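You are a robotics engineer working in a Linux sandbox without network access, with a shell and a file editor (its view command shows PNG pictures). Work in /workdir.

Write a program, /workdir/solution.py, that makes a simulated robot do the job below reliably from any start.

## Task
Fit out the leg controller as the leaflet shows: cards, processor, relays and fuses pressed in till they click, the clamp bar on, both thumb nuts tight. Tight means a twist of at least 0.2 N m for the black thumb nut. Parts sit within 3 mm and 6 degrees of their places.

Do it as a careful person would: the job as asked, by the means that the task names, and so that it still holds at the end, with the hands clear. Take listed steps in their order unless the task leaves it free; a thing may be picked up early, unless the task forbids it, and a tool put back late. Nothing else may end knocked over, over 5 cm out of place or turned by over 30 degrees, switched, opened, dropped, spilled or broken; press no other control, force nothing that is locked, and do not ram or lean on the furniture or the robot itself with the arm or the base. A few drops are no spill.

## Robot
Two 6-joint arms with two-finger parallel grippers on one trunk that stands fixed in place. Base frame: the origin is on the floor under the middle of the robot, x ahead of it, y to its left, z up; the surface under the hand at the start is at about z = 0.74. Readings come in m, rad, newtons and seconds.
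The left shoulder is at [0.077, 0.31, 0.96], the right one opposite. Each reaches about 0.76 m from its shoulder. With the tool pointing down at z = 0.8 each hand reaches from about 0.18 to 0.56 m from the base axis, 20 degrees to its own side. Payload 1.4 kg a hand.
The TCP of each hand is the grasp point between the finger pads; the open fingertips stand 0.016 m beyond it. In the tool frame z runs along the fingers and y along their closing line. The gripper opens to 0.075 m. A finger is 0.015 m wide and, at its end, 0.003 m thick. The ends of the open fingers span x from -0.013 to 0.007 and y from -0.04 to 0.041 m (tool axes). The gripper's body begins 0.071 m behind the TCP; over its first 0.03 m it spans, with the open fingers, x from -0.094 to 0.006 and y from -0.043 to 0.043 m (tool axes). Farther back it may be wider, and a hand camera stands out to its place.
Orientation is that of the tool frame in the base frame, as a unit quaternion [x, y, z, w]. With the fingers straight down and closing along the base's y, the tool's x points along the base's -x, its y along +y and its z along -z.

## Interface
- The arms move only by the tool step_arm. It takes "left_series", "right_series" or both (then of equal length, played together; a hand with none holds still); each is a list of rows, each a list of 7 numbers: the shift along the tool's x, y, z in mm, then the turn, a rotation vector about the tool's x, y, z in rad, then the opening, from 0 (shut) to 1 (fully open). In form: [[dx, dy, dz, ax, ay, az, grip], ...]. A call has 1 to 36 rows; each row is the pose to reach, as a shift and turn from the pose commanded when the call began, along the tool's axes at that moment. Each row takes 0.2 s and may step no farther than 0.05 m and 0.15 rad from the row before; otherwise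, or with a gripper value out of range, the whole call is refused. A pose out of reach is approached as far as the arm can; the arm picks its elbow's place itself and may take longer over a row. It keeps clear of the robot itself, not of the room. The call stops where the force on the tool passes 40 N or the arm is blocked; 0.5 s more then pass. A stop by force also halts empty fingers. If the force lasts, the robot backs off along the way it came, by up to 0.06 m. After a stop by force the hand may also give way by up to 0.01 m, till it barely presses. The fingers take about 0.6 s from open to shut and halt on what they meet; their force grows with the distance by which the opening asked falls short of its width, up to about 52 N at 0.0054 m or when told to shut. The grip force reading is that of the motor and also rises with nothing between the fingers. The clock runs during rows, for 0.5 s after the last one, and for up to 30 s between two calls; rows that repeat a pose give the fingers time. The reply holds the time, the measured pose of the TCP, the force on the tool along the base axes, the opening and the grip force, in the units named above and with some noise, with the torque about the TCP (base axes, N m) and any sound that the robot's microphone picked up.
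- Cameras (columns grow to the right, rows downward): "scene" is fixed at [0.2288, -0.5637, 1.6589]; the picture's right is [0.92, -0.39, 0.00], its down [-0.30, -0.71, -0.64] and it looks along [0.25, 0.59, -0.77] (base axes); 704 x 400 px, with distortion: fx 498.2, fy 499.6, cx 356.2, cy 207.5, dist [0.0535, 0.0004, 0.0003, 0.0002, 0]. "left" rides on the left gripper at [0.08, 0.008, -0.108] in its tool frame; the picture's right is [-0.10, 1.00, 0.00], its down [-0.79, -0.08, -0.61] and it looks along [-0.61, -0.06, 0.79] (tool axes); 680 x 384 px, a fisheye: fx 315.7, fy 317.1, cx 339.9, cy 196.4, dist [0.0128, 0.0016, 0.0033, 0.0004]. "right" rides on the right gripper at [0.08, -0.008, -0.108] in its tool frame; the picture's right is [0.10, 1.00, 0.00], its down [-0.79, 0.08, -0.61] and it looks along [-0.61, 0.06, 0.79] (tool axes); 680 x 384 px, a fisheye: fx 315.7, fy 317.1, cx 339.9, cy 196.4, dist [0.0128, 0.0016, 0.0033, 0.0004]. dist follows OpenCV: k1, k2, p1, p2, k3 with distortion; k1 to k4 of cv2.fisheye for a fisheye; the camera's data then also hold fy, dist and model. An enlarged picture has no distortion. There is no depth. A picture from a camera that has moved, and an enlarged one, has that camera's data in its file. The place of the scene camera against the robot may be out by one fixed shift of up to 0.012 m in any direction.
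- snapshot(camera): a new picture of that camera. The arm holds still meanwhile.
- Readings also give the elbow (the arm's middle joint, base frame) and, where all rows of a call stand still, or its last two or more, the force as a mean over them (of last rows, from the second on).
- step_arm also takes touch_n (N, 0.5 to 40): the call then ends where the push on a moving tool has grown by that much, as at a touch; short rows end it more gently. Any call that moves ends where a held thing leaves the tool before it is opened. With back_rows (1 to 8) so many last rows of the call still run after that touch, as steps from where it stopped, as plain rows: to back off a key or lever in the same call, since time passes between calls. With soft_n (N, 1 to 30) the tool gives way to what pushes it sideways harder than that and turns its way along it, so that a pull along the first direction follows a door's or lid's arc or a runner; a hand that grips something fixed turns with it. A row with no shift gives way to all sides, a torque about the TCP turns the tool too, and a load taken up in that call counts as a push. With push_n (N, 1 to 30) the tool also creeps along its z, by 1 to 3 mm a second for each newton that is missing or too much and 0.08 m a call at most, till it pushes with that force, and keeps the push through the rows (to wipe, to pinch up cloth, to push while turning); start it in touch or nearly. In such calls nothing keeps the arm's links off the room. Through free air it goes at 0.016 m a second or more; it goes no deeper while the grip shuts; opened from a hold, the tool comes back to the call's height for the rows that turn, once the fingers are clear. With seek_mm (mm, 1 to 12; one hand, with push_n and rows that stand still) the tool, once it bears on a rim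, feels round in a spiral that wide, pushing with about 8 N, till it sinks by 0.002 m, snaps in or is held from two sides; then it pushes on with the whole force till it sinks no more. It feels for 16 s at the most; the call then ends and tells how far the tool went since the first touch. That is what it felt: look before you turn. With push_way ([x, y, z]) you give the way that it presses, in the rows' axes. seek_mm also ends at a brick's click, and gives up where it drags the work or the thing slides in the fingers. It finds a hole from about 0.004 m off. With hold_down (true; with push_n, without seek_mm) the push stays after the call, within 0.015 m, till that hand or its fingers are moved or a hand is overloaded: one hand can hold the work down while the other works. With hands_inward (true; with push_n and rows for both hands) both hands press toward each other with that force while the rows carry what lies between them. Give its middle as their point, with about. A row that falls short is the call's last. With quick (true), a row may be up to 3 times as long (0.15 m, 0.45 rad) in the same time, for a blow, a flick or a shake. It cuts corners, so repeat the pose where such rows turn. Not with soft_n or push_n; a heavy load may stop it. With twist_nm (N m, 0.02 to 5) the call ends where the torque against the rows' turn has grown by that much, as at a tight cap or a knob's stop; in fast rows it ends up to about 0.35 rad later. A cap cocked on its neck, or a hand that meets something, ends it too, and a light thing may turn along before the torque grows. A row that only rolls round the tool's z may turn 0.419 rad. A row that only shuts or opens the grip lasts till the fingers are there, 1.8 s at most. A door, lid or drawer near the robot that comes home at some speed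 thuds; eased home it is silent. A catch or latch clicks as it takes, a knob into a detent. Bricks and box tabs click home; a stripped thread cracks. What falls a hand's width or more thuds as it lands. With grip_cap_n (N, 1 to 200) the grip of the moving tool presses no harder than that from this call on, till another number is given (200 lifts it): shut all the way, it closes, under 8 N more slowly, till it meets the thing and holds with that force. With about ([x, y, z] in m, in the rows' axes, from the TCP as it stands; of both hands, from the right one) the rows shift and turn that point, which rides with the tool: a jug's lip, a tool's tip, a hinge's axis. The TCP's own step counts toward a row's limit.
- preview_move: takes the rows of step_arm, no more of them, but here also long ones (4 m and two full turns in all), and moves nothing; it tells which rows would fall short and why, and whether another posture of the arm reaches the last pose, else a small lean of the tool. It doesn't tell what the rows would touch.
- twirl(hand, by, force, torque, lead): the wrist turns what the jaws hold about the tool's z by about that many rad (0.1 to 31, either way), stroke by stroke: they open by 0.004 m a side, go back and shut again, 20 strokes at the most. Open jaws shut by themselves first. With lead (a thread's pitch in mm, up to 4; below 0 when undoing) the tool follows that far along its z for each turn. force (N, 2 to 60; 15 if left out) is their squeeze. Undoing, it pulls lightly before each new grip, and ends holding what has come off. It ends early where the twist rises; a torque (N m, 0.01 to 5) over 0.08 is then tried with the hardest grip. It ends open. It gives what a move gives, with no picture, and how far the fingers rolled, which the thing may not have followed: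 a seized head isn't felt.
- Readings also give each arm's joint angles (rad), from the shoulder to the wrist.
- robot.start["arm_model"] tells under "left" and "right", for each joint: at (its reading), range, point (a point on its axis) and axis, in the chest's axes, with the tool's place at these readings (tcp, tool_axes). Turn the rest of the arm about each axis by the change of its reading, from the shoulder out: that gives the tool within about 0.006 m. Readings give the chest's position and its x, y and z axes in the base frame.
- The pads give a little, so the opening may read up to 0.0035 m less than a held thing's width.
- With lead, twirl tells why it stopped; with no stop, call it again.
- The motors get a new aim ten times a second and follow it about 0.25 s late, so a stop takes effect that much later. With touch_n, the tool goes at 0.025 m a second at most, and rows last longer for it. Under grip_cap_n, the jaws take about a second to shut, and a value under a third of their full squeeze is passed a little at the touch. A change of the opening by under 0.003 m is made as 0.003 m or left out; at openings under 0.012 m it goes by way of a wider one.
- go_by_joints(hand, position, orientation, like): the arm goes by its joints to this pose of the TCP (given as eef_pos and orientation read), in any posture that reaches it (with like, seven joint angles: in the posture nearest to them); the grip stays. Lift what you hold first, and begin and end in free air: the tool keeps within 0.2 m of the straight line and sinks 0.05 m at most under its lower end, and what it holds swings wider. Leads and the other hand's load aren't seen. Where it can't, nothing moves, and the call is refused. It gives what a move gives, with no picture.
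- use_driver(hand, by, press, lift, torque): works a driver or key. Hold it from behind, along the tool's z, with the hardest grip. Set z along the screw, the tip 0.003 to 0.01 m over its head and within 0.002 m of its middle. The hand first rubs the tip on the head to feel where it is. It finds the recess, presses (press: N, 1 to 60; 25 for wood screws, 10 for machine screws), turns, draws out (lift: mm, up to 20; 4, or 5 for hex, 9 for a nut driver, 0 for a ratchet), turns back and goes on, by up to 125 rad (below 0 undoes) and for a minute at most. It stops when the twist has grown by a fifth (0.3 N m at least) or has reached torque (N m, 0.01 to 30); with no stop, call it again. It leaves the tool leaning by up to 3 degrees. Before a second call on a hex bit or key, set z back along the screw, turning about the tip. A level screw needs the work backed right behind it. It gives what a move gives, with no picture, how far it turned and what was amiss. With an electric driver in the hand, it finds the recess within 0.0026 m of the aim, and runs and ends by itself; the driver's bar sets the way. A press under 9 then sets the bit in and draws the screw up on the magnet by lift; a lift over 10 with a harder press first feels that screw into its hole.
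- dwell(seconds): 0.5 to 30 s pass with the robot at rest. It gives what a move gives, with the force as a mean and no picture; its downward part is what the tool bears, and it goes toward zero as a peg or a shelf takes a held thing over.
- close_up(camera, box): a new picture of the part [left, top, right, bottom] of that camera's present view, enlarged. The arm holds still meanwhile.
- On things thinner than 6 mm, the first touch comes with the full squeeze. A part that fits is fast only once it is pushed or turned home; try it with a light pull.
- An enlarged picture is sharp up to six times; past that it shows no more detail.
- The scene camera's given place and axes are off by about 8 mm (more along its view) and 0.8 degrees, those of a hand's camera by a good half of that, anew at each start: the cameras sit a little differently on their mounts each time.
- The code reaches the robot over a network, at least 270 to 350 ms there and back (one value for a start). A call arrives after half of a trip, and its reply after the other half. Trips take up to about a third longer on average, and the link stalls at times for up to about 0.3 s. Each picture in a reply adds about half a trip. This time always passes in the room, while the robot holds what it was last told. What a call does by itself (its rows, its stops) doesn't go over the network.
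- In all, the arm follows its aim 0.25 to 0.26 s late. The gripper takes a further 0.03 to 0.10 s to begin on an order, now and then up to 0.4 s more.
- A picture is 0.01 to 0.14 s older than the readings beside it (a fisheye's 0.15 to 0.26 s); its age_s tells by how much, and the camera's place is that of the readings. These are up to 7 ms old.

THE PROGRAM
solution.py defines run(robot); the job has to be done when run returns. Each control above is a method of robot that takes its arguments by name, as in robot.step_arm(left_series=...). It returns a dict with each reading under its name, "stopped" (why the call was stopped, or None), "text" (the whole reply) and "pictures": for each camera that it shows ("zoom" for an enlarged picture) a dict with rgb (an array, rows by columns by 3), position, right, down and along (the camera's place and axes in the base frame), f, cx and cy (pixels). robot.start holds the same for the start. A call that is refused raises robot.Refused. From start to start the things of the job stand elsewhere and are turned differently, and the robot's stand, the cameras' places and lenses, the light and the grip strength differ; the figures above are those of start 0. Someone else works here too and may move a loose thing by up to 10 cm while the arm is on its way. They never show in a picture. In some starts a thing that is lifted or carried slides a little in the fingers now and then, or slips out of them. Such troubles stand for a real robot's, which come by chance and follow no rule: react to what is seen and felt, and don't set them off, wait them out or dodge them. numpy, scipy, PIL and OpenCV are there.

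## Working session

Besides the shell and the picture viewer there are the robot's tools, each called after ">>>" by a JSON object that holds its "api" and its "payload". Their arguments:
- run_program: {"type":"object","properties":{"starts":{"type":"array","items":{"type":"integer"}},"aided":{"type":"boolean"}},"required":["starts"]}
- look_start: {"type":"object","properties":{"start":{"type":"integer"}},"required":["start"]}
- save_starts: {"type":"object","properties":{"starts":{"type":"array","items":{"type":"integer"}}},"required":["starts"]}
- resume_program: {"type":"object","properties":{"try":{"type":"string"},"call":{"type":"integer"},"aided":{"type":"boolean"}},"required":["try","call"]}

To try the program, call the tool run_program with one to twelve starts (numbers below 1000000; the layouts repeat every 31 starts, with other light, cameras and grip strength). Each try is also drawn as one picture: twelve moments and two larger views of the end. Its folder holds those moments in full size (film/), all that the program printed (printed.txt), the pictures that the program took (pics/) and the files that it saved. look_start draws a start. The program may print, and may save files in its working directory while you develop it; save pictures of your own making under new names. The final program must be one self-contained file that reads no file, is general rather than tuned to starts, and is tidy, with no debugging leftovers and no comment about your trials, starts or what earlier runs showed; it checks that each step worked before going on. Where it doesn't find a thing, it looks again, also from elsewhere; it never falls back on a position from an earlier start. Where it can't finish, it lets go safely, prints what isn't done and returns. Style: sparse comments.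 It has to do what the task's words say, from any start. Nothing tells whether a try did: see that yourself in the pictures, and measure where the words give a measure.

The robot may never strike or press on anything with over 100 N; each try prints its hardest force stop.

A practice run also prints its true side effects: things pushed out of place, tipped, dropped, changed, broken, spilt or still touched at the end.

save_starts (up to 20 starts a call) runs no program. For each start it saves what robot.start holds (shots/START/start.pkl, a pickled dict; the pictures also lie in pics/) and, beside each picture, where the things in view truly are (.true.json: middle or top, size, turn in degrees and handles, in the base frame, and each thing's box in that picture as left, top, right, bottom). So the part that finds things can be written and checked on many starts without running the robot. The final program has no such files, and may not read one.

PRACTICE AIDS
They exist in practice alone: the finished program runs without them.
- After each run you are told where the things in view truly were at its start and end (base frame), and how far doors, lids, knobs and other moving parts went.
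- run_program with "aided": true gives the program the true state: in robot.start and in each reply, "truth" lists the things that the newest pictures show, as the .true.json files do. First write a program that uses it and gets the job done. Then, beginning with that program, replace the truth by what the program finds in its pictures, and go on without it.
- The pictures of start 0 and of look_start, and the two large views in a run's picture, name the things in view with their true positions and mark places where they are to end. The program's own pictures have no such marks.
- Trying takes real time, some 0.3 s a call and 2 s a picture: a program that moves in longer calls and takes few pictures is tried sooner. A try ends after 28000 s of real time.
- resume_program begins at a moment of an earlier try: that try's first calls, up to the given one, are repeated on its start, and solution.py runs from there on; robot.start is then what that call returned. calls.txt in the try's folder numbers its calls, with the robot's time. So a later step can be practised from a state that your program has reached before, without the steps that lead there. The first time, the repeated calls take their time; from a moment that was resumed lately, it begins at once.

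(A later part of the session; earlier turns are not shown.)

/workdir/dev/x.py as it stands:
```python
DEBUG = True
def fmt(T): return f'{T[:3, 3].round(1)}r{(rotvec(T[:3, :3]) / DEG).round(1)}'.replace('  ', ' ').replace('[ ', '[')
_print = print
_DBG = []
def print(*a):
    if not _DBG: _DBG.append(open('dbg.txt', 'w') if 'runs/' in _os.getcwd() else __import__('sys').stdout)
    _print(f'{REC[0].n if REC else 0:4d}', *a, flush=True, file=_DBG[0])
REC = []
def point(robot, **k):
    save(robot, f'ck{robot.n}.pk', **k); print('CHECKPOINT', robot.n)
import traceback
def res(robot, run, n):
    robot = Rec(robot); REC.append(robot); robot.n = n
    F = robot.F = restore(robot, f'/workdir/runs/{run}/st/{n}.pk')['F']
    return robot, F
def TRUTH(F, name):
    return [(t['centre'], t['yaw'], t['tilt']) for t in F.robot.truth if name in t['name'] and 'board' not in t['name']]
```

```bash
cd /workdir && ls && wc -l src/* && cat dev/full.py && cat build.py && python3 build.py dev/full.py && wc solution.py
```

```text
build.py
dev
mont.py
old
pics
runs
shots
sol.py
solution.py
src
start0
tmp
   159 src/10_geom.py
   141 src/20_model.py
   133 src/25_things.py
    64 src/27_kinds.py
   289 src/30_vision.py
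   144 src/35_search.py
   352 src/40_arm.py
   158 src/45_space.py
   285 src/50_world.py
   329 src/55_grasps.py
   160 src/60_moves.py
   217 src/65_hands.py
   352 src/70_job.py
     8 src/80_run.py
  2791 total
def run(robot):
    robot = Rec(robot); REC.append(robot); t0 = _time.time()
    fitter = robot.F = Fitter(robot)
    left = [kind for kind in KINDS for _ in kind.seats]
    if fitter.persist(fitter.ready) and fitter.persist(fitter.survey):
        while left and fitter.persist(fitter.fit, left[0]):
            print('time', left.pop(0).name, round(_time.time() - t0), round(_time.process_time()))
    fitter.persist(fitter.clear_away)
    print('END', [k.name for k in left])
import sys,glob
def build(main=None,out='solution.py',only=None):
    s=''
    for f in sorted(glob.glob('/workdir/src/*.py')):
        s+=open(f).read().rstrip('\n')+'\n\n\n'
    s=s.rstrip('\n')+'\n'
    open('/workdir/sol.py','w').write(s)
    if main:
        s+='\n\n'+open('/workdir/dev/rec.py').read()+'\n\n'+open('/workdir/dev/x.py').read()+'\n\n'+open(main).read()
    if out: open('/workdir/'+out,'w').write(s)
if __name__=='__main__':
    a=sys.argv[1] if len(sys.argv)>1 else 'lib'
    if a=='lib': build(None,None)
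    elif a=='final': build()
    else: build(a)
  2902  17963 143121 solution.py
```

```bash
cd /workdir && cat src/70_job.py src/80_run.py
```

```text
# ---------------------------------------------------------------- the job

class Fitter(Handler):
    def free_seats(self, kind):
        taken = [p.seat[:3, 3] for p in self.world.parts if p.seat is not None]
        return [seat for seat in kind.seats if all(norm(seat[:3, 3] - t) > 1 for t in taken)]

    def route(self, part, seats):
        return Route(self.arms, self.heights(part), part.kind, [self.world.chassis @ seat for seat in seats],
                     self.failed[part.kind])

    def choose(self, kind):
        """The loose part of that kind that is to be fitted next, looked at closely."""
        world = self.world
        for _ in range(2):
            if not world.loose(kind):
                self.survey()
        if not world.loose(kind):
            raise Trouble(f'no {kind.name} was found')
        part = min(world.loose(kind), key=lambda p: (not world.over_chassis(p.centre), len(p.tried), -p.centre[2]))
        self.inspect(part)
        return part

    def fetch(self, part, seats):
        for drags_left in (2, 1, 0):
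            heights = self.heights(part)
            part.T = heights.settled(part.model, part.T)
            cost, arm, grasp = self.route(part, seats).start(part, heights, part.tried)
            DEBUG and print('  plan', part.kind.name, round(cost, 1), arm and (arm.hand, fmt(grasp.T), float(grasp.width), fmt(part.T @ grasp.T)))
            if (arm and len(part.tried) < 3) or not (drags_left and self.drag(part)):
                break
            self.inspect(part)
        if arm is None:
            part.tried.append(np.eye(4))
            raise Trouble(f'the {part.kind.name} cannot be gripped')
        self.pick(part, arm, grasp)

    def bring(self, part, seats):
        """Hand the part on till it is held so that it can go onto a seat; gives that seat."""
        kind = part.kind
        route = self.route(part, seats)
        for _ in range(8):
            T = inv(part.held)
            lever = norm((T[:3, 3] + 8 * T[:3, 2])[:2] * (1 - T[:2, 1] ** 2))
            hold = Grasps(T[None], *np.array([[part.width], [0], [lever], [0]]))
            direct = np.minimum(route.seat_costs(part.arm, hold), route.seat_costs(part.arm, hold, 3) + 2)[:, :, 0]
            direct += route.shunning(part.arm, hold)
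            cost, _, grasp, place = route.handover(part.arm, hold, direct.min())
            DEBUG and print('  bring', part.arm.hand, round(direct.min(), 1), round(cost, 1), grasp is not None and (fmt(grasp.T), fmt(place)))
            if grasp is not None:
                self.hand_over(part, grasp, place)
            elif np.isfinite(cost):
                i, k = np.unravel_index(direct.argmin(), direct.shape)
                part.held = part.held @ inv(kind.symmetries[k])
                return seats[i]
            else:
                break
        raise Awkward(f'the {kind.name} is held awkwardly')

    def tool_at(self, part, seat, offset):
        return self.world.chassis @ seat @ pose(None, offset) @ inv(part.held)

    def to_seat(self, part, seat):
        """The part's pose in its seat's frame."""
        return part.kind.nearest(inv(self.world.chassis @ seat) @ part.pose, np.eye(4))

    def stands_in(self, part, seat):
        T = self.to_seat(part, seat)
        return norm(T[:2, 3]) < 3.5 and -4 < T[2, 3] < part.kind.travel - 1.5 and angle(T[:3, :3], np.eye(3)) < 10 * DEG

    def watch(self, part, seat, track=True):
        """Look how the held part stands to its seat; gives its offset."""
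        if part.arm.empty:
            self.lose(part, 'has left the fingers')
        view = self.look(part.arm, apply(self.world.chassis @ seat, [0, 0, 10]), 80 + part.model.radius)
        if track:
            self.track(part, view)
        DEBUG and print('    offset', fmt(self.to_seat(part, seat)))
        return self.to_seat(part, seat)[:3, 3]

    def hover(self, part, seat):
        self.park(self.other(part.arm))
        self.go(part.arm, self.tool_at(part, seat, [0, 0, part.kind.travel + 25]))
        self.watch(part, seat)

    def land(self, part, seat, aside):
        """Lower the part into its seat's mouth, or lightly onto the rim."""
        arm, top = part.arm, part.kind.travel
        arm.glide(self.tool_at(part, seat, [*aside, top + 10]), 9, 4, within=2.5, tries=1)
        self.watch(part, seat)
        arm.glide(self.tool_at(part, seat, [*aside, top + 2]), 4.5, 2, within=1.2)
        arm.glide(self.tool_at(part, seat, [*aside, top - 2]), 2.2, 2, tries=0)
        self.world.estimate.touch()
        DEBUG and print('    landed', fmt(self.to_seat(part, seat)), aside)

    def bear(self, part, seat, offset, force):
        part.arm.push(self.tool_at(part, seat, offset), force, (self.world.chassis @ seat)[:3, 3])

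    def lift_off(self, part, seat):
        """Raise the part from its seat; False if the seat holds on to it."""
        part.arm.relax()
        x, y, _ = self.to_seat(part, seat)[:3, 3]
        return part.arm.glide(self.tool_at(part, seat, [x, y, part.kind.travel + 14]), 6, 3, tries=0)

    def enter(self, part, seat, aside):
        """Bear on the part, and feel round if need be; gives whether it has sunk into its slots."""
        arm, kind, heights = part.arm, part.kind, []
        for feeling in (False, True):
            self.bear(part, seat, [*aside, kind.travel - 2], 8)
            if feeling:
                arm.feel(10, 3 if kind is PROCESSORS else 4)
            else:
                arm.relax()
            *off, height = self.watch(part, seat, track=False)
            if 'snap' in arm.heard or (norm(off) < 5 and -4 < height < kind.mouth):
                return True
            if norm(off) > 6:
                return False
            heights.append(height)
        self.rests_at(part, min(heights) - kind.travel + 0.3)
        return False

    def rests_at(self, part, excess):
        """A part on the rim that seems too high is farther from the camera than it looked."""
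        way = unit((part.arm.pose @ part.arm.mount)[:3, 3] - part.centre)
        shift = np.clip(excess * way[2] / (way[2] ** 2 + 0.15), -3, 3)
        DEBUG and print('    rests', round(excess, 1), round(shift, 1))
        part.held = inv(part.arm.pose) @ shifted(part.pose, -shift * way)

    def press(self, arm, T, at):
        """Push harder and harder till a click is heard; gives whether it was."""
        for force in (13, 16, 19, 22, 25):
            if 'snap' in arm.heard or not arm.thrust(T, force, at):
                break
            DEBUG and print('    press', force, fmt(inv(T) @ arm.pose))
        arm.relax()
        return 'snap' in arm.heard

    def plug_in(self, part, seat):
        """Set the part into its slots and press it; gives whether it has clicked."""
        arm, aside = part.arm, np.zeros(2)
        arm.heard = ''
        for attempt in range(5):
            self.land(part, seat, aside)
            if self.enter(part, seat, aside):
                if self.press(arm, self.tool_at(part, seat, [0, 0, 1]), (self.world.chassis @ seat)[:3, 3]):
                    return True
                if self.watch(part, seat)[2] < part.kind.mouth - 0.7 and self.stands_in(part, seat):
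                    return False
            if not self.lift_off(part, seat):
                return False
            aside = self.random.uniform(-1, 1, 2) * [1.0, 1.8] * min(attempt / 2, 1)
        self.failed[part.kind].append((arm.hand, inv(part.held)))
        raise Trouble(f'the {part.kind.name} does not find its slots')

    def push_home(self, part, seat):
        """Press a part that stands in its slots with the shut fingertips; gives whether it has clicked."""
        rise = max(self.to_seat(part, seat)[2, 3], 0)
        crown = apply(self.world.chassis @ seat, part.kind.crown)
        arm, T = fingertip_pose(self.arms, self.heights(part), crown)
        if arm is None:
            raise Trouble(f'the {part.kind.name} cannot be pressed from above')
        self.park(self.other(arm))
        arm.opening, arm.heard = 0.0, ''
        self.go(arm, shifted(T, (rise + 30) * EZ))
        for height, stride in ((12, 9), (2, 5)):
            self.look(arm, crown, 100)
            arm.glide(shifted(T, (rise + height) * EZ), stride, 3, within=2)
        self.world.estimate.touch()
        arm.push(shifted(T, rise * EZ), 8, crown)
        clicked = self.press(arm, shifted(T, EZ), crown)
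        self.withdraw(arm, EZ, 35)
        return clicked

    def lay_bar(self, part, seat):
        """Put the bar down over both studs."""
        arm = part.arm
        for aside in (0, 0, 2.5, -2.5, 5, -5):
            self.land(part, seat, [aside, 0])
            arm.feel(8, 3)
            height = self.watch(part, seat)[2]
            if 3 < height < part.kind.travel - 4:
                self.bear(part, seat, [0, 0, 0], 6)
                height = self.watch(part, seat)[2]
                arm.relax()
            ends = apply(self.to_seat(part, seat), [(x, 0, 0) for x, _ in POSTS])
            if height < 3.5 and ends[:, 2].max() < 9:
                return
            self.withdraw(arm, EZ, part.kind.travel + 22 - min(ends[:, 2]))
        self.failed[BARS].append((arm.hand, inv(part.held)))
        raise Trouble('the clamp bar does not go over the studs')

    def start_nut(self, part, seat):
        """Slip a nut over the end of its stud."""
        arm, aside = part.arm, np.zeros(2)
        for _ in range(4):
            self.land(part, seat, aside)
            self.bear(part, seat, [*aside, part.kind.travel - 2], 5)
            arm.feel(8, 3)
            *off, height = self.watch(part, seat, track=False)
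            if (norm(off) < 3.5 and 0 < height < part.kind.travel - 2.5) or not self.lift_off(part, seat):
                return
            aside = self.random.uniform(-1.2, 1.2, 2)
        self.failed[NUTS].append((arm.hand, inv(part.held)))
        raise Trouble('the thumb nut does not go onto its stud')

    def nut_height(self, part, seat, arm):
        """Look how high a nut stands on its stud."""
        self.world.estimate.touch()
        view = self.look(arm, part.centre, 100)
        rise = self.to_seat(part, seat)[2, 3]
        part.T = self.sight(part, self.world.chassis @ seat @ pose(None, rise * EZ), view, 3)
        if not self.stands_in(part, seat):
            raise Trouble('the thumb nut is not on its stud')
        DEBUG and print('    nut', fmt(self.to_seat(part, seat)))
        return self.to_seat(part, seat)[2, 3]

    def wrench(self, arm, aims):
        """Turn step by step with the full grip, till the twist has come up to the mark twice; gives the twists."""
        arm.grip(0)
        twists = []
        for T in aims:
            if arm.send([T] * 3):
                break
            twists.append(arm.twist)
            if sum(twist > NUT_TWIST for twist in twists) == 2:
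                break
        DEBUG and print('    twists', np.round(twists, 2).tolist())
        return np.array(twists)

    def tighten(self, part, seat):
        """Run a nut down with a grip that slips at the end, then pull it tight; gives whether it is."""
        arm, stroke = nut_strokes(self.arms, self.heights(part), self.world.chassis @ seat)
        stroke, rise = inv(self.world.chassis @ seat) @ stroke, self.to_seat(part, seat)[2, 3]
        drop = PITCH * (len(stroke) - 1) * STROKE_STEP / (2 * math.pi)
        DEBUG and print('    tighten', arm.hand, len(stroke), fmt(stroke[0]))

        def poses(lift=0):
            return self.world.chassis @ seat @ pose(None, (max(rise - 1, 0) + lift) * EZ) @ stroke

        self.park(self.other(arm))
        arm.opening = NUT_WIDTH + 18
        self.go(arm, poses(40)[0])
        rise = first_rise = self.nut_height(part, seat, arm)
        arm.glide(poses(15)[0], 9, 4, within=2.5, tries=1)
        down = tight = slipped = False
        for k in range(int((first_rise + 4) / drop) + 4):
            if k % 3 == 0 or slipped:
                rise = self.nut_height(part, seat, arm)
            if not arm.glide(poses()[0], 8, 3, within=1.5):
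                raise Trouble('the fingers did not get round the thumb nut')
            aims = [arm.command(T) for T in poses()]
            if down or k * drop > first_rise + 2:
                twists = self.wrench(arm, aims[1:] + aims[-1:] * 2)
                down = twists[-2:].sum() > 2 * FREE_TWIST
                tight = (twists > NUT_TWIST).sum() == 2 and twists[1:].min() > FREE_TWIST
            else:
                arm.grip(0, cap=25)
                down = bool(arm.send(aims + aims[-1:] * 2)) or arm.twist > FREE_TWIST
                DEBUG and print('    stroke', k, round(rise, 1), round(arm.gap, 1), arm.twist, down)
            slipped = arm.gap < NUT_WIDTH - 4
            down |= slipped
            arm.relax()
            if slipped:
                self.withdraw(arm, EZ, 20)
            arm.grip(NUT_WIDTH + 18)
            if tight:
                break
            rise -= drop * (not down)
            turn = int(np.argmin([angle(T[:3, :3], arm.aim[:3, :3]) for T in aims]))
            back = [arm.command(T) for T in poses(20 * slipped)[turn::-1]]
            arm.play(back + back[-1:])
        self.withdraw(arm, EZ, 30)
        return tight and self.nut_height(part, seat, arm) < 2.8

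    def finish(self, part, seats):
        """Bring home a part that has been left standing in one of the seats; gives whether it is home now."""
        kind = part.kind
        for seat in seats:
            DEBUG and norm(self.to_seat(part, seat)[:3, 3]) < 30 and print('  stands', fmt(self.to_seat(part, seat)))
            if self.stands_in(part, seat):
                if kind is BARS:
                    home = np.abs(apply(self.to_seat(part, seat), [(x, 0, 0) for x, _ in POSTS])[:, 2]).max() < 4
                elif kind is NUTS:
                    home = self.tighten(part, seat)
                else:
                    home = self.push_home(part, seat)
                    if not home:
                        self.inspect(part)
                        home = norm(self.to_seat(part, seat)[:3, 3]) < 1.5
                part.seat = seat if home else None
        return part.seat is not None

    def fit(self, kind):
        """Put one part of that kind in its place."""
        seats = self.free_seats(kind)
        part = next((arm.part for arm in self.arms if arm.part), None) or self.choose(kind)
        if not part.arm:
            if self.finish(part, seats):
                return
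            self.fetch(part, seats)
        seat = self.bring(part, seats)
        self.hover(part, seat)
        clicked = {BARS: self.lay_bar, NUTS: self.start_nut}.get(kind, self.plug_in)(part, seat)
        if clicked:
            part.seat = seat
        self.let_go(part.arm, part.width)
        if not clicked:
            self.inspect(part)
            if not self.finish(part, seats):
                raise Trouble(f'the {kind.name} is not home')

    def regain(self, trouble, start_over):
        """Bring the hands into free air and find out how things stand."""
        for arm in self.arms:
            arm.relax()
            if not arm.part and arm.opening < arm.gap - 1:
                arm.grip(arm.gap + 2 * RELEASE)
            if self.clearances(arm, self.heights(), [arm.q, arm.q])[0].min() < 12:
                self.withdraw(arm, EZ if arm.part else way_up(arm.pose), 40)
                arm.play([arm.aim] * 2)
        if isinstance(trouble, Lost):
            self.search_near(trouble.point, 110)
        for part in [arm.part for arm in self.arms if arm.part]:
            if start_over or isinstance(trouble, Awkward):
                self.failed[part.kind].append((part.arm.hand, inv(part.held)))
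                self.set_down(part)
            else:
                self.check_hold(part)

    def clear_away(self):
        """Lay down whatever is still held, and draw both hands back."""
        for arm in self.arms:
            if arm.part:
                self.set_down(arm.part)
        for arm in self.arms:
            self.park(arm)

    def persist(self, action, *args):
        """Do a step, and try again after whatever goes wrong; gives whether it is done."""
        for attempt in range(18):
            try:
                if self.trouble:
                    self.regain(self.trouble, attempt % 5 == 4)
                    self.trouble = None
                action(*args)
                return True
            except Exception as error:
                DEBUG and print('TROUBLE', type(error).__name__, error, '' if isinstance(error, Trouble) else traceback.format_exc()[-700:])
                self.trouble = error
        print('Giving up:', self.trouble)
        return False
def run(robot):
    fitter = Fitter(robot)
    left = [kind for kind in KINDS for _ in kind.seats]
    if fitter.persist(fitter.ready) and fitter.persist(fitter.survey):
        while left and fitter.persist(fitter.fit, left[0]):
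            left.pop(0)
    fitter.persist(fitter.clear_away)
    print('Not done: ' + ', '.join(kind.name for kind in left) if left else 'The leg controller is fitted out.')
```

```bash
cd /workdir && cat src/55_grasps.py src/65_hands.py
```

```text
# ---------------------------------------------------------------- grasps, and the way from hand to hand

HANDOVER_COST = 3.0
RELEASE = 4.0    # how far each finger opens to let go
EYE = (80.0, 0.0, -108.0)
NUT_WIDTH, PITCH, STROKE_STEP = 25.4, 1.0, 0.115
FREE_TWIST, NUT_TWIST = 0.13, 0.36    # N m, the wrist's friction included


class Grasps:
    """Poses of the tool in a part's frame; alike ones are of the same `sort`."""

    def __init__(self, T, width, cost, lever, sort):
        self.T, self.width, self.cost, self.lever, self.sort = T, width, cost, lever, sort

    def __len__(self):
        return len(self.cost)

    def __getitem__(self, i):
        return Grasps(self.T[i], self.width[i], self.cost[i], self.lever[i], self.sort[i])

    def costing(self, cost):
        return Grasps(self.T, self.width, cost, self.lever, self.sort)

    @staticmethod
    def joined(sets):
        return Grasps(*[np.concatenate([getattr(g, a) for g in sets]) for a in ('T', 'width', 'cost', 'lever', 'sort')])

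    def under(self, symmetries):
        return Grasps.joined([Grasps(S @ self.T, self.width, self.cost, self.lever, self.sort * 32 + k)
                              for k, S in enumerate(symmetries)])

    def varied(self, count):
        """The cheapest grasp of each sort, cheapest first."""
        order = np.argsort(self.cost, kind='stable')[:np.isfinite(self.cost).sum()]
        return self[order[np.sort(np.unique(self.sort[order], return_index=True)[1])[:count]]]


def face_grasps(kind, number, axis, ranges, cost):
    low, high = np.array(ranges, float).T
    middle, width, across = (low + high) / 2, high[axis] - low[axis], np.eye(3)[axis]
    lines = [np.linspace(a, b, min(int((b - a) / 1.5), 60) + 1) if k != axis and b - a > 2 else [(a + b) / 2]
             for k, (a, b) in enumerate(ranges)]
    face = np.array(list(itertools.product(*lines))) - middle
    pitch = max(3.0, (high - low).max() / 16)
    wire, sets = kind.model.wire(2.5), []
    for k, side in itertools.product(range(24), (1, -1)):
        R = frame(rot(across * k * 15 * DEG) @ np.roll(across, 1), side * across)
        x, _, z = (face @ R).T
        reach = x.max() // pitch + 2
        spots = np.array([(a, 0, z.min() + depth - TIP_Z) for a in np.arange(-reach, reach + 1) * pitch
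                          for depth in (5, 6.2, 7.4, 8.6, 10, 12, 14, 17, 20, 24, 28) if depth < np.ptp(z) + 8])
        x, z = x - spots[:, :1], z - spots[:, 2:]
        touched = (z < TIP_Z - 1.2) & (z > -12) & (x < FINGER_EDGE - 1.2) & (x > swept_edge(z) + 1.6)
        share = touched / (touched.sum(1, keepdims=True) + 1e-9)
        centre = share @ face
        size = np.sqrt(np.maximum(share @ (face * face).sum(1) - (centre * centre).sum(1), 0))
        finger, body = hand_distance(((wire - middle) @ R)[None] - spots[:, None], width)
        i = np.flatnonzero((size > 1.9) & (finger.min(1) > -0.75) & (body.min(1) > 8))
        for spare in (1.5, 5.5):
            poses = poses_of(np.tile(R, (len(i), 1, 1)), middle + spots[i] @ R.T)
            i = i[kind.model.distance(hand_at(poses, width + 2 * spare, FINGER_POINTS)).min(1, initial=9) > 0.9]
        lever = np.linalg.norm((centre[i] + middle - kind.model.centre * EZ)[:, :2] * (1 - across[:2]), axis=1)
        costs = cost + 3 * np.maximum(1 - size[i] / 5, 0) + 0.6 * np.linalg.norm(centre[i], axis=1) / kind.model.radius
        place = np.round(centre[i] @ R / (2 * pitch)) @ [1, 0, 40] + 400
        sets.append(Grasps(poses_of(np.tile(R, (len(i), 1, 1)), middle + spots[i] @ R.T), np.full(len(i), width),
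                           costs, lever, ((number * 24 + k) * 2 + (side > 0)) * 1000 + place.astype(int)))
    return Grasps.joined(sets)


@functools.lru_cache(None)
def grasps_of(kind):
    return Grasps.joined([face_grasps(kind, number, *face) for number, face in enumerate(kind.faces)])


def alike(poses, others):
    """Which poses are nearly the same as one of the others."""
    return ((np.einsum('nij,kij->nk', poses[:, :3, :3], others[:, :3, :3]) > 2.85) &
            (np.linalg.norm(poses[:, None, :3, 3] - others[:, :3, 3], axis=2) < 12)).any(1)


def posture_costs(arm, poses, ways=()):
    """What it costs the arm to reach each pose and to leave it by the given shifts; inf where it cannot."""
    q, margin = arm.joints(poses)
    stretched = np.interp(q[:, 2], [0.57, 0.7, 0.85, 1.05], [7, 2.5, 0.7, 0])
    for way in ways:
        margin = np.minimum(margin, arm.joints(poses_of(poses[:, :3, :3], poses[:, :3, 3] + way))[1] + 0.04)
    return np.where(margin > 0.06, 8 * np.maximum(0.25 - margin, 0) + stretched, np.inf)


def way_up(poses):
    """The steepest direction that lies between the fingers."""
    y = poses[..., :3, 1]
    return unit(EZ - y * y[..., 2:] - 0.01 * poses[..., :3, 2])


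def pick_costs(arm, heights, poses, widths):
    """What it costs to shut the fingers at each pose, and how far each finger should stand off beforehand."""
    ways = way_up(poses)
    cost = posture_costs(arm, poses, [45 * ways, 45 * EZ]) + 3 * poses[:, 2, 1] ** 2 + 0.4 * (1 + poses[:, 2, 2])
    i = np.flatnonzero(np.isfinite(cost) & (poses[:, 2, 2] < 0.05) & (ways[:, 2] > 0.5))
    i = i[heights.above(hand_at(poses[i], widths[i] + 4, TIP_POINTS)).min(1) > 0.4]
    cost[i] += heights.crowding(poses[i], widths[i] + 8)
    i = i[np.isfinite(cost[i])]
    play, stand_off = np.full(len(poses), -1.0), np.zeros(len(poses))
    for spare in (2.0, 3.0, 4.0, 5.5):
        room = np.minimum(heights.room(poses[i], widths[i] + 2 * spare) + 0.3, spare - 0.5)
        better = i[room > play[i]]
        play[better], stand_off[better] = room[room > play[i]], spare
        i = i[(room >= spare - 0.5)]
    i = np.flatnonzero(play > 0)
    aslant = i[ways[i, 2] < 0.98]
    for back in (6, 14, 28):
        raised = poses_of(poses[aslant, :3, :3], poses[aslant, :3, 3] + back * ways[aslant])
        play[aslant[heights.room(raised, widths[aslant] + 2 * stand_off[aslant]) < 0]] = -1
    cost[i] += 0.6 * np.maximum(1.5 - heights.above(hand_at(poses[i], widths[i] + 2 * stand_off[i],
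                                                             FINGER_POINTS)).min(1), 0)
    return np.where(play > 0, cost + np.interp(play, [0.3, 1.3, 2.4, 3.5, 5], [5, 2.2, 0.9, 0.3, 0]), np.inf), stand_off


def blindness(grasps):
    """What it costs to hold the bar so that neither hole shows between the camera and the fingers."""
    x, _, z = spread(np.linalg.inv(grasps), [(x, 0, BAR_HEIGHT / 2) for x, _ in POSTS]).T
    return np.interp(np.arctan2(80 - x, z + 108) / DEG, [4, 8, 26, 32], [2.5, 0, 0, 2.5]).min(0)


def lean_costs(poses):
    lean = 1 + poses[:, 2, 2]
    return 3 * lean + 12 * lean ** 2


def view_costs(heights, poses, target):
    """What it costs that the camera has a flat or hidden view of a point from each tool pose."""
    eyes = spread(poses, [EYE])[:, 0]
    return np.interp(unit(eyes - target)[:, 2], [0.14, 0.39, 0.6], [3, 0.5, 0]) + 1.2 * ~heights.in_sight(eyes, target)


def seat_costs(arm, heights, kind, seat, grasps, slack=0.0):
    """What it costs to set a part on a seat with each grasp, for each way round that it fits.

    With `slack`, the fingers need only take the part to that far above its seat.
    """
    seat = shifted(seat, slack * EZ)
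    poses = (seat @ kind.symmetries[:, None] @ grasps.T).reshape(-1, 4, 4)
    widths = np.tile(grasps.width, len(kind.symmetries))
    cost = np.full(len(poses), np.inf)
    i = np.flatnonzero(poses[:, 2, 2] < 0.05)
    cost[i] = posture_costs(arm, poses[i], [EZ * (kind.travel + 25), 35 * way_up(poses[i])]) + lean_costs(poses[i])
    cost[i[heights.above(hand_at(poses[i], widths[i], TIP_POINTS)).min(1, initial=0) < 0]] = np.inf
    i = np.flatnonzero(np.isfinite(cost))
    cost[i] += heights.crowding(poses[i], widths[i] + 2 * RELEASE)
    play = np.minimum(heights.room(poses[i], widths[i] + 2 * RELEASE) + 1, heights.room(poses[i], widths[i]))
    over = heights.above(hand_at(poses[i], widths[i], FINGER_POINTS)).min(1, initial=np.inf)
    cost[i] += np.where((play > 0) & (over > 1.5), np.interp(play, [1, 2, 3, 5], [2.5, 1, 0.4, 0]), np.inf)
    cost[i] += np.interp(over, [1.5, 3, 5], [1.2, 0.4, 0])
    if kind is BARS:
        cost += np.tile(blindness(grasps.T), len(kind.symmetries))
    else:
        landed = (kind.travel + 6) * EZ
        cost[i] += view_costs(heights, poses_of(poses[i, :3, :3], poses[i, :3, 3] + landed), seat[:3, 3] + landed)
    return cost.reshape(len(kind.symmetries), -1) + grasps.cost + grasps.lever * kind.fussiness


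def fingertip_pose(arms, heights, point, shift=np.zeros(3)):
    """The best way to press down on a point with the shut fingers, and to shift it: (arm, the tool's pose)."""
    R = np.array([rot(EZ * turn) @ rot(EY * lean) @ rot(EX * side) @ DOWN for turn in np.arange(24) * 15 * DEG
                  for lean in np.arange(-45, 46, 7.5) * DEG for side in np.arange(-4, 5) * 0.22])
    tips = np.c_[[0.35, 0] - [5.85, 3] * np.clip(8 * R[:, 2, :2], -1, 1), np.full(len(R), TIP_Z)]
    poses = poses_of(R, point - np.einsum('nij,nj->ni', R, tips))
    wrists = spread(poses, [-TCP_IN_WRIST - [0, 0, WRIST]])[:, 0]
    cost = lean_costs(poses) + np.linalg.norm((wrists - point)[:, :2], axis=1) / 60
    costs = np.array([cost + posture_costs(arm, poses, [35 * EZ, shift, shift + 35 * EZ]) for arm in arms])
    shares = np.linspace(0, 1, int(norm(shift) / 10) + 1)
    for share in shares:
        i = np.flatnonzero(np.isfinite(costs.min(0)))
        there = poses_of(R[i], poses[i, :3, 3] + share * shift)
        clear = heights.above(hand_at(there, 0, FINGER_POINTS), 2).min(1) > 2
        costs[:, i] += np.where(clear, heights.crowding(there, 0) / len(shares), np.inf)
    k, i = np.unravel_index(costs.argmin(), costs.shape)
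    return (arms[k], poses[i]) if np.isfinite(costs[k, i]) else (None, None)


def free_shifts(arms, heights, part):
    """The shifts by which a part can slide, first those that leave it easiest to grip."""
    wire, grasps, options = apply(part.T, part.model.wire(2.0)), grasps_of(part.kind), []
    for k in range(16):
        steps = np.arange(0, 91, 3)[:, None] * rot(EZ * k * math.pi / 8)[:, 0]
        caught = (heights.above(wire + steps[:, None]) < -1.5).sum(1)
        for i in range(5, len(steps), 5):
            if caught[:i].max() <= caught[0] and not caught[i]:
                poses = heights.settled(part.model, shifted(part.T, steps[i])) @ grasps.T
                costs = np.min([pick_costs(arm, heights, poses, grasps.width)[0] for arm in arms], axis=0)
                options.append((np.minimum(np.sort(costs + grasps.cost)[:20], 15).mean() + 0.02 * norm(steps[i]), steps[i]))
    DEBUG and print('    shifts', [(round(c, 1), s[:2].round()) for c, s in sorted(options, key=lambda option: option[0])[:4]])
    return [shift for _, shift in sorted(options, key=lambda option: option[0])]


def nut_strokes(arms, heights, seat):
    """The best way to turn a nut on its seat: (arm, the tool's poses along one clockwise stroke)."""
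    turns = np.array([pose(rot(-EZ * k * STROKE_STEP)) for k in range(2 * round(2 * math.pi / STROKE_STEP))])
    options = []
    for arm, lean in itertools.product(arms, np.arange(-60, 61, 7.5) * DEG):
        R = rot(EY * lean) @ DOWN
        height = 6 + 5.5 * math.cos(lean) + 5.85 * abs(math.sin(lean))
        poses = seat @ turns @ pose(R, height * EZ - R @ [0.35, 0, TIP_Z - 5.5])
        cost = posture_costs(arm, poses, [8 * EZ, 35 * EZ]) + heights.crowding(poses, NUT_WIDTH + 12)
        cost[heights.above(hand_at(poses, NUT_WIDTH + 12, FINGER_POINTS)).min(1) < 4] = np.inf
        for n in range(5, 22):
            each = np.lib.stride_tricks.sliding_window_view(cost, n).max(1)
            i = int(each.argmin())
            options.append((each[i] + 4 / ((n - 2) * STROKE_STEP) + 3 * lean ** 2, arm, poses[i:i + n]))
    cost, arm, poses = min(options, key=lambda option: option[0])
    if np.isinf(cost):
        raise Trouble('a thumb nut cannot be reached')
    return arm, poses


def handover_costs(grasp, takers):
    """What it costs to take a part, with each of several grasps, from a hand that holds it so."""
    play = hands_apart(grasp.T, grasp.width, takers.T, takers.width, RELEASE)
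    return np.where(play > 1.5, HANDOVER_COST + np.interp(play, [1.5, 3, 6], [3, 1, 0]), np.inf)


TURNS = Rotation.random(500, random_state=1).as_matrix()
MEETING_PLACES = np.array(list(itertools.product((340, 400, 460), (-90, 0, 90), (860, 930))), float)


def meeting(giver, taker, heights, held, taken):
    """The pose of a part at which one hand can take it from the other, and what that costs."""
    def costs(poses):
        cost = 0.008 * np.abs(poses[:, 2, 3] - TABLE - 115)
        for arm, grasp in ((giver, held), (taker, taken)):
            tool = poses @ grasp.T
            cost += posture_costs(arm, tool, [-55 * tool[:, :3, 2]]) + 0.5 * np.maximum(tool[:, 2, 2], 0)
        for i in np.argsort(cost)[:min(40, np.isfinite(cost).sum())]:
            tools = np.array([backed(poses[i] @ g.T, d) for g in (held, taken) for d in (0, 55)])
            pts = hand_at(tools, 50, HAND_POINTS)
            links = [arm_links(arm.hand, arm.joints_at(T)[0]) for arm, T in ((giver, tools[0]), (taker, tools[2]))]
            if heights.above(pts, 14).min() > 35 and pts[..., 0].min() > 200 and \
                    np.linalg.norm(links[0][:, None] - links[1], axis=2).min() > 130:
                return poses[i], cost[i]
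        return None, np.inf

    T, cost = costs(poses_of(np.repeat(TURNS, len(MEETING_PLACES), 0), np.tile(MEETING_PLACES, (len(TURNS), 1))))
    jitter = np.random.default_rng(0).normal(size=(400, 6))
    for scale in (1.0, 0.5) * (T is not None):
        near = poses_of(Rotation.from_rotvec(jitter[:, :3] * 0.2 * scale).as_matrix() @ T[:3, :3],
                        T[:3, 3] + jitter[:, 3:] * 20 * scale)
        T, cost = min((T, cost), costs(near), key=lambda option: option[1])
    return T, max(cost, 0)


class Route:
    """The cheapest ways to get a part of one kind onto one of the given seats."""

    def __init__(self, arms, heights, kind, seats, failed=()):
        self.arms, self.heights, self.kind, self.seats, self.failed = arms, heights, kind, seats, failed
        self.grasps = grasps_of(kind)
        self.direct = {arm: self.seat_costs(arm, self.grasps).min((0, 1)) + self.shunning(arm, self.grasps)
                       for arm in arms}
        self.ends = {}

    def shunning(self, arm, grasps):
        """What it costs that grasps are like those with which this arm has failed."""
        cost = np.zeros(len(grasps))
        for hand, T in self.failed:
            cost += 2.0 * (hand == arm.hand) * alike(grasps.T, self.kind.symmetries @ T)
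        return cost

    def other(self, arm):
        return self.arms[1 - self.arms.index(arm)]

    def seat_costs(self, arm, grasps, slack=0.0):
        return np.array([seat_costs(arm, self.heights, self.kind, seat, grasps, slack) for seat in self.seats])

    def all_round(self, grasps, count):
        grasps = grasps.varied(count)
        return grasps.under(self.kind.symmetries).varied(2 * count) if self.kind.round else grasps

    def takers(self, arm, handovers):
        """Grasps of this arm with what it costs to finish from each, with so many more handovers."""
        if (arm, handovers) not in self.ends:
            if handovers == 0:
                ends = self.all_round(self.grasps.costing(self.direct[arm]), 260)
            else:
                onward = self.takers(self.other(arm), handovers - 1)[:120]
                ends = self.all_round(self.grasps, 500)
                ends = ends[np.random.default_rng(0).permutation(len(ends))[:150]]
                cost = [(handover_costs(ends[i], onward) + onward.cost).min(initial=np.inf) for i in range(len(ends))]
                ends = ends.costing(ends.cost + cost + 1 + self.shunning(arm, ends)).varied(150)
            self.ends[arm, handovers] = ends
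        return self.ends[arm, handovers]

    def handover(self, giver, holds, bound):
        """The cheapest of these holds to be handed on, if under `bound`: (cost, hold, the taker's grasp, where)."""
        best, taker = (bound, None, None, None), self.other(giver)
        for more in range(3):
            if not len(holds) or holds.cost[0] + (HANDOVER_COST + 1) * (more + 1) > best[0]:
                break
            takers, pairs = self.takers(taker, more), []
            limit = best[0]
            for i in range(len(holds)):
                some = np.flatnonzero(holds.cost[i] + HANDOVER_COST + takers.cost < limit)
                costs = holds.cost[i] + handover_costs(holds[i], takers[some]) + takers.cost[some]
                pairs += [(costs[j], i, some[j]) for j in np.argsort(costs)[:8] if costs[j] < limit]
                limit = min(limit, costs.min(initial=np.inf) + 3)
            for cost, i, j in sorted(pairs)[:25]:
                if cost + 0.5 < best[0]:
                    T, extra = meeting(giver, taker, self.heights, holds[i], takers[j])
                    if cost + extra < best[0]:
                        best = cost + extra, holds[i], takers[j], T
        return best

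    def start(self, part, heights, shunned=()):
        """The cheapest way to pick the part up: (cost, arm, grasp)."""
        grasps = self.grasps.under(self.kind.symmetries) if self.kind.round else self.grasps
        poses, options, picks = part.pose @ grasps.T, [(np.inf, None, None)], {}
        for arm in self.arms:
            cost = pick_costs(arm, heights, poses, grasps.width)[0]
            for tried in shunned:
                cost += 1.5 * alike(poses, tried[None])
            total = cost + np.resize(self.direct[arm], len(cost))
            options.append((total.min(), arm, grasps[total.argmin()]))
            picks[arm] = grasps.costing(cost + grasps.cost).varied(120)
        for arm in self.arms:
            cost, hold, _, _ = self.handover(arm, picks[arm], min(option[0] for option in options))
            if hold is not None:
                options.append((cost, arm, hold))
        return min(options, key=lambda option: option[0])
# ---------------------------------------------------------------- taking, handing on and letting go

class Handler(Scout):
    def surroundings(self, part, arm):
        """What may hide or border on a part, as this arm's camera sees it."""
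        other = self.other(arm)
        hands = [(gripper_model(round(other.gap * 2) / 2), other.pose)] * (norm(other.pose[:3, 3] - part.centre) < 250)
        return self.world.things([part], part.centre, 90 + part.model.radius) + hands

    def sight(self, part, T, view, error):
        """The part's pose in a view, if it is near T; T itself where too little of it shows."""
        model, others = part.model, self.surroundings(part, view.arm)
        turn, faint = 0.7 if part.arm else [0.25, 0.25, 1.5], None
        for starts, reach in (([T], error), (around(T, view, 7), 8), (around(T, view, 14), 9)):
            fit = best_fit(model, starts, [view], others, reach, held=stiffness(turn, [reach / 2, reach / 2, reach / 3]))
            share, area = overlap(model, fit.T, part.kind.colours[0], view, others)
            DEBUG and print('    sight', round(fit.quality, 2), round(fit.seen), round(share, 2), round(area), (fit.centre - apply(T, model.centre)).round(1), round(part.kind.turn(fit.T, T) / DEG, 1))
            score, found = fit.quality * (0.5 + 0.5 * share) * (fit.seen > 10), between(T, fit.T, min(fit.seen / 30, 1))
            if score > 0.3:
                return found
            if area < 60 and fit.seen < 60:
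                return T
            if faint is None and score > 0.19 and norm(fit.centre - apply(T, model.centre)) < 7:
                faint = found
        if not part.arm:
            self.lose(part, 'is not where it was')
        if faint is None:
            raise Trouble(f'the {part.kind.name} does not show as expected')
        return faint

    def close_in(self, arm, part, T, grasp, way, error):
        """Bring the open fingers round a part that is near the pose T, by sight; gives its pose."""
        kind, radius = part.kind, 75 + part.model.radius
        T = self.sight(part, T, self.look(arm, (T @ grasp.T)[:3, 3], radius), error)
        arm.glide(shifted(T @ grasp.T, 22 * way), 13, 5, within=2.5, tries=1)
        T = self.sight(part, T, self.look(arm, (T @ grasp.T)[:3, 3], radius), 2.5)
        goal = T @ grasp.T
        arm.glide(goal, 8, 3, within=1.2)
        miss = arm.pose[:3, 3] - goal[:3, 3]
        DEBUG and print('    miss', (miss @ goal[:3, :3]).round(1))
        if norm(miss) > 4.5:
            raise Trouble(f'the fingers did not get round the {kind.name}')
        return T

    def shut_on(self, arm, part, T, grasp):
        """Shut the fingers on a part at the pose T, which they set square and in their middle."""
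        arm.grip(0)
        DEBUG and print('    shut', round(arm.gap, 1), grasp.width)
        if arm.gap < 0.4 * grasp.width:
            raise Trouble(f'the fingers missed the {part.kind.name}')
        held, planned = inv(arm.pose) @ T, inv(grasp.T)
        held = turned(held, np.cross(held[:3, :3] @ grasp.T[:3, 1], EY), np.zeros(3))
        held[1, 3] = planned[1, 3]
        part.arm, part.held, part.width, arm.part = arm, held, grasp.width, part

    def track(self, part, view, fresh=False):
        """Follow a part that may have slid between the fingers; gives how well it then fits the view."""
        model, tool, others = part.model, part.arm.pose, self.surroundings(part, part.arm)
        x, y, z = tool[:3, :3].T
        error = 2.5 if fresh else 1.5
        along = np.outer(y, y)
        across = np.eye(3) - along
        ray = unit(across @ (part.centre - view.T[:3, 3]))
        turning = (0.6 * DEG) ** 2 * across + (3 * error * DEG) ** 2 * along
        sliding = error ** 2 * (across - 0.8 * np.outer(ray, ray)) + 0.4 ** 2 * along
        held = np.linalg.inv(np.block([[turning, 0 * along], [0 * along, sliding]]))

        def fitted(T, reach, held):
            fit = fit_pose(model, T, [view], others, reach, held)
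            return self.world.score(part.kind, fit, others), fit

        unmoved, first = fitted(part.pose, 1.2, stiffness(0.5, 0.3))
        score, fit = fitted(part.pose, 2.5, held)
        if score < 0.35:
            starts = [shifted(turned(part.pose, y * a * DEG, tool[:3, 3] + 8 * z), d)
                      for a in (0, -18, 18) for d in (0, -7 * x, 7 * x, -7 * z, 7 * z)]
            slid = max((fitted(start, 5, held) for start in starts), key=lambda found: found[0])
            if slid[0] > max(1.3 * score + 0.06, 0.3):
                score, fit = slid
        better = score > max(unmoved + (0 if fresh else 0.06 + 3 / (first.seen + 1)), 0.15)
        DEBUG and print('    hold', round(unmoved, 2), round(score, 2), round(fit.seen), fmt(inv(part.pose) @ fit.T) if better else '', round(part.arm.gap, 1))
        if better:
            part.held = inv(tool) @ fit.T
        return max(score, unmoved)

    def check_hold(self, part, fresh=False):
        """See, in free air, whether and how the part sits in the fingers."""
        arm, kind = part.arm, part.kind
        if arm.empty:
            self.lose(part, 'has left the fingers')
        view = self.look(arm, arm.pose[:3, 3], 50 + part.model.radius)
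        score = self.track(part, view, fresh)
        as_thick = part.width - 3.6 < arm.gap < part.width + 1
        if kind is not BARS and (score < 0.3 or not as_thick):
            found = self.world.recognise(kind, part.centre, [view], self.surroundings(part, arm), [part.pose])
            held = inv(arm.pose) @ found.T
            if found.score > max(1.3 * score + 0.08, 0.42 if as_thick else 0.25) and \
                    (kind.round or np.abs(held[1, :3]).max() > 0.98):
                DEBUG and print('    rehold', round(found.score, 2), fmt(inv(part.pose) @ found.T))
                part.held, score = held, found.score
        if not as_thick:
            part.width = arm.gap + 1
            if score < 0.25:
                raise Awkward(f'the {kind.name} sits askew in the fingers')

    def let_go(self, arm, width, distance=40):
        """Open the fingers a little and draw them away."""
        arm.relax()
        self.release(arm)
        arm.grip(width + 2 * RELEASE)
        start = arm.pose
        self.withdraw(arm, way_up(start), distance)

    def withdraw(self, arm, way, distance):
        start = arm.pose
        steps = [d for d in (1, 3, 6, 10, 15, 21, 28, 36, 45, 55) if d < distance] + [distance]
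        aims = [shifted(start, d * way) for d in steps]
        arm.play([arm.command(T) for T in aims if arm.joints_at(T)[1] > -0.03] or [arm.aim])

    def pick(self, part, arm, grasp):
        goal = part.T @ grasp.T
        way = way_up(goal)
        stand_off = pick_costs(arm, self.heights(part), goal[None], np.array([grasp.width]))[1][0]
        part.tried.append(goal)
        self.park(self.other(arm))
        arm.opening = min(grasp.width + 2 * stand_off, FULL_GAP)
        self.go(arm, shifted(goal, 45 * way))
        part.T = self.close_in(arm, part, part.T, grasp, way, 4)
        self.shut_on(arm, part, part.T, grasp)
        self.withdraw(arm, EZ, 45)
        arm.play([arm.aim] * 2)
        self.check_hold(part, fresh=True)

    def drag(self, part):
        """Slide a part, with the fingertips on its top, to a handier place; gives whether that could be tried."""
        heights, top = self.heights(part), apply(part.T, part.kind.body)
        top -= Heights([(part.model, part.T)]).above(top) * EZ
        for shift in free_shifts(self.arms, heights, part)[:20]:
            arm, T = fingertip_pose(self.arms, heights, top, shift)
            if arm:
                break
        else:
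            return False
        DEBUG and print('    drag', arm.hand, top.round(), shift.round(), fmt(T))
        self.park(self.other(arm))
        arm.opening = 0.0
        self.go(arm, shifted(T, 35 * EZ))
        for height, stride in ((12, 9), (2, 5)):
            before = part.centre
            part.T = self.sight(part, part.T, self.look(arm, top, 100), 4)
            T, top = shifted(T, part.centre - before), top + part.centre - before
            arm.glide(shifted(T, height * EZ), stride, 3, within=2)
        ahead = gone = np.zeros(3)
        while norm(shift - gone) > 5 and norm(ahead - gone) < 40 and norm(ahead) < norm(shift) + 40:
            arm.push(shifted(T, ahead), 5, top + ahead)
            gone = (arm.pose[:3, 3] - T[:3, 3]) * [1, 1, 0]
            ahead = ahead + unit(shift - gone) * min(norm(shift - gone), 15)
            DEBUG and print('      gone', gone.round(1), arm.force)
        arm.relax()
        self.withdraw(arm, EZ, 35)
        part.T, part.tried = shifted(part.T, gone), []
        return True

    def hand_over(self, part, grasp, T):
        giver, taker = part.arm, self.other(part.arm)
        self.park(taker)
        self.go(giver, T @ inv(part.held))
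        before, width = part.held, part.width
        self.check_hold(part)
        if norm(apply(inv(before) @ part.held, part.model.centre) - part.model.centre) > 1.5:
            return
        goal = part.pose @ grasp.T
        taker.opening = min(grasp.width + 2 * RELEASE, FULL_GAP)
        self.go(taker, backed(goal, 55))
        try:
            T = self.close_in(taker, part, part.pose, grasp, -goal[:3, 2], 6)
            self.shut_on(taker, part, T, grasp)
        except Trouble:
            self.failed[part.kind].append((taker.hand, grasp.T))
            taker.grip(grasp.width + 2 * RELEASE)
            self.withdraw(taker, -taker.pose[:3, 2], 55)
            raise
        giver.part = None
        giver.grip(width + 2 * RELEASE)
        self.withdraw(giver, -giver.pose[:3, 2], 55)
        self.park(giver)
        taker.play([taker.aim])
        self.check_hold(part, fresh=True)

    def set_down(self, part):
        """Lay a held part on a clear spot of the table, on a side that it stays on if that can be."""
        arm, kind, heights = part.arm, part.kind, self.heights()
        wire = kind.model.wire(4.0)
        spots = np.array(list(itertools.product(range(360, 620, 20), range(-440, 441, 20), [TABLE + 1])), float)
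        lying, shaky = [], []
        for way in kind.tumbled(np.eye(4)) + [pose(DOWN) @ part.held]:
            pts = apply(way, wire)
            foot = pts[pts[:, 2] < pts[:, 2].min() + 1.2]
            T = shifted(way, -apply(way, kind.body) * [1, 1, 0] - pts[:, 2].min() * EZ)
            lying += [pose(rot(EZ * k * math.pi / 6)) @ T for k in range(12)]
            shaky += [np.ptp(foot[:, :2], axis=0).min() < 0.25 * np.ptp(pts[:, 2])] * 12
        for room, lift in itertools.product((60, 30, 10), (0, 5, 10)):
            ring = np.array([(r * math.cos(a), r * math.sin(a), 0) for a in np.arange(24) * math.pi / 12
                             for r in np.linspace(0, kind.model.radius + room, 8)])
            clear = spots[heights.above(spots[:, None] + ring, 8).min(1) > 0]
            clear = clear[np.argsort(np.linalg.norm(clear - [440, SIDE[arm.hand] * 120, TABLE], axis=1))[:60:3]]
            if len(clear):
                poses = np.array([shifted(T, spot + lift * EZ) for spot in clear for T in lying]) @ inv(part.held)
                cost = pick_costs(arm, heights, poses, np.full(len(poses), part.width))[0] + 4 * np.tile(shaky, len(clear))
                if np.isfinite(cost.min()):
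                    goal = poses[cost.argmin()]
                    self.park(self.other(arm))
                    self.go(arm, shifted(goal, 45 * EZ))
                    arm.glide(shifted(goal, -EZ), 12, 4, within=1.5)
                    self.let_go(arm, part.width)
                    return
        raise Trouble(f'there is no place to lay the {kind.name}')
```

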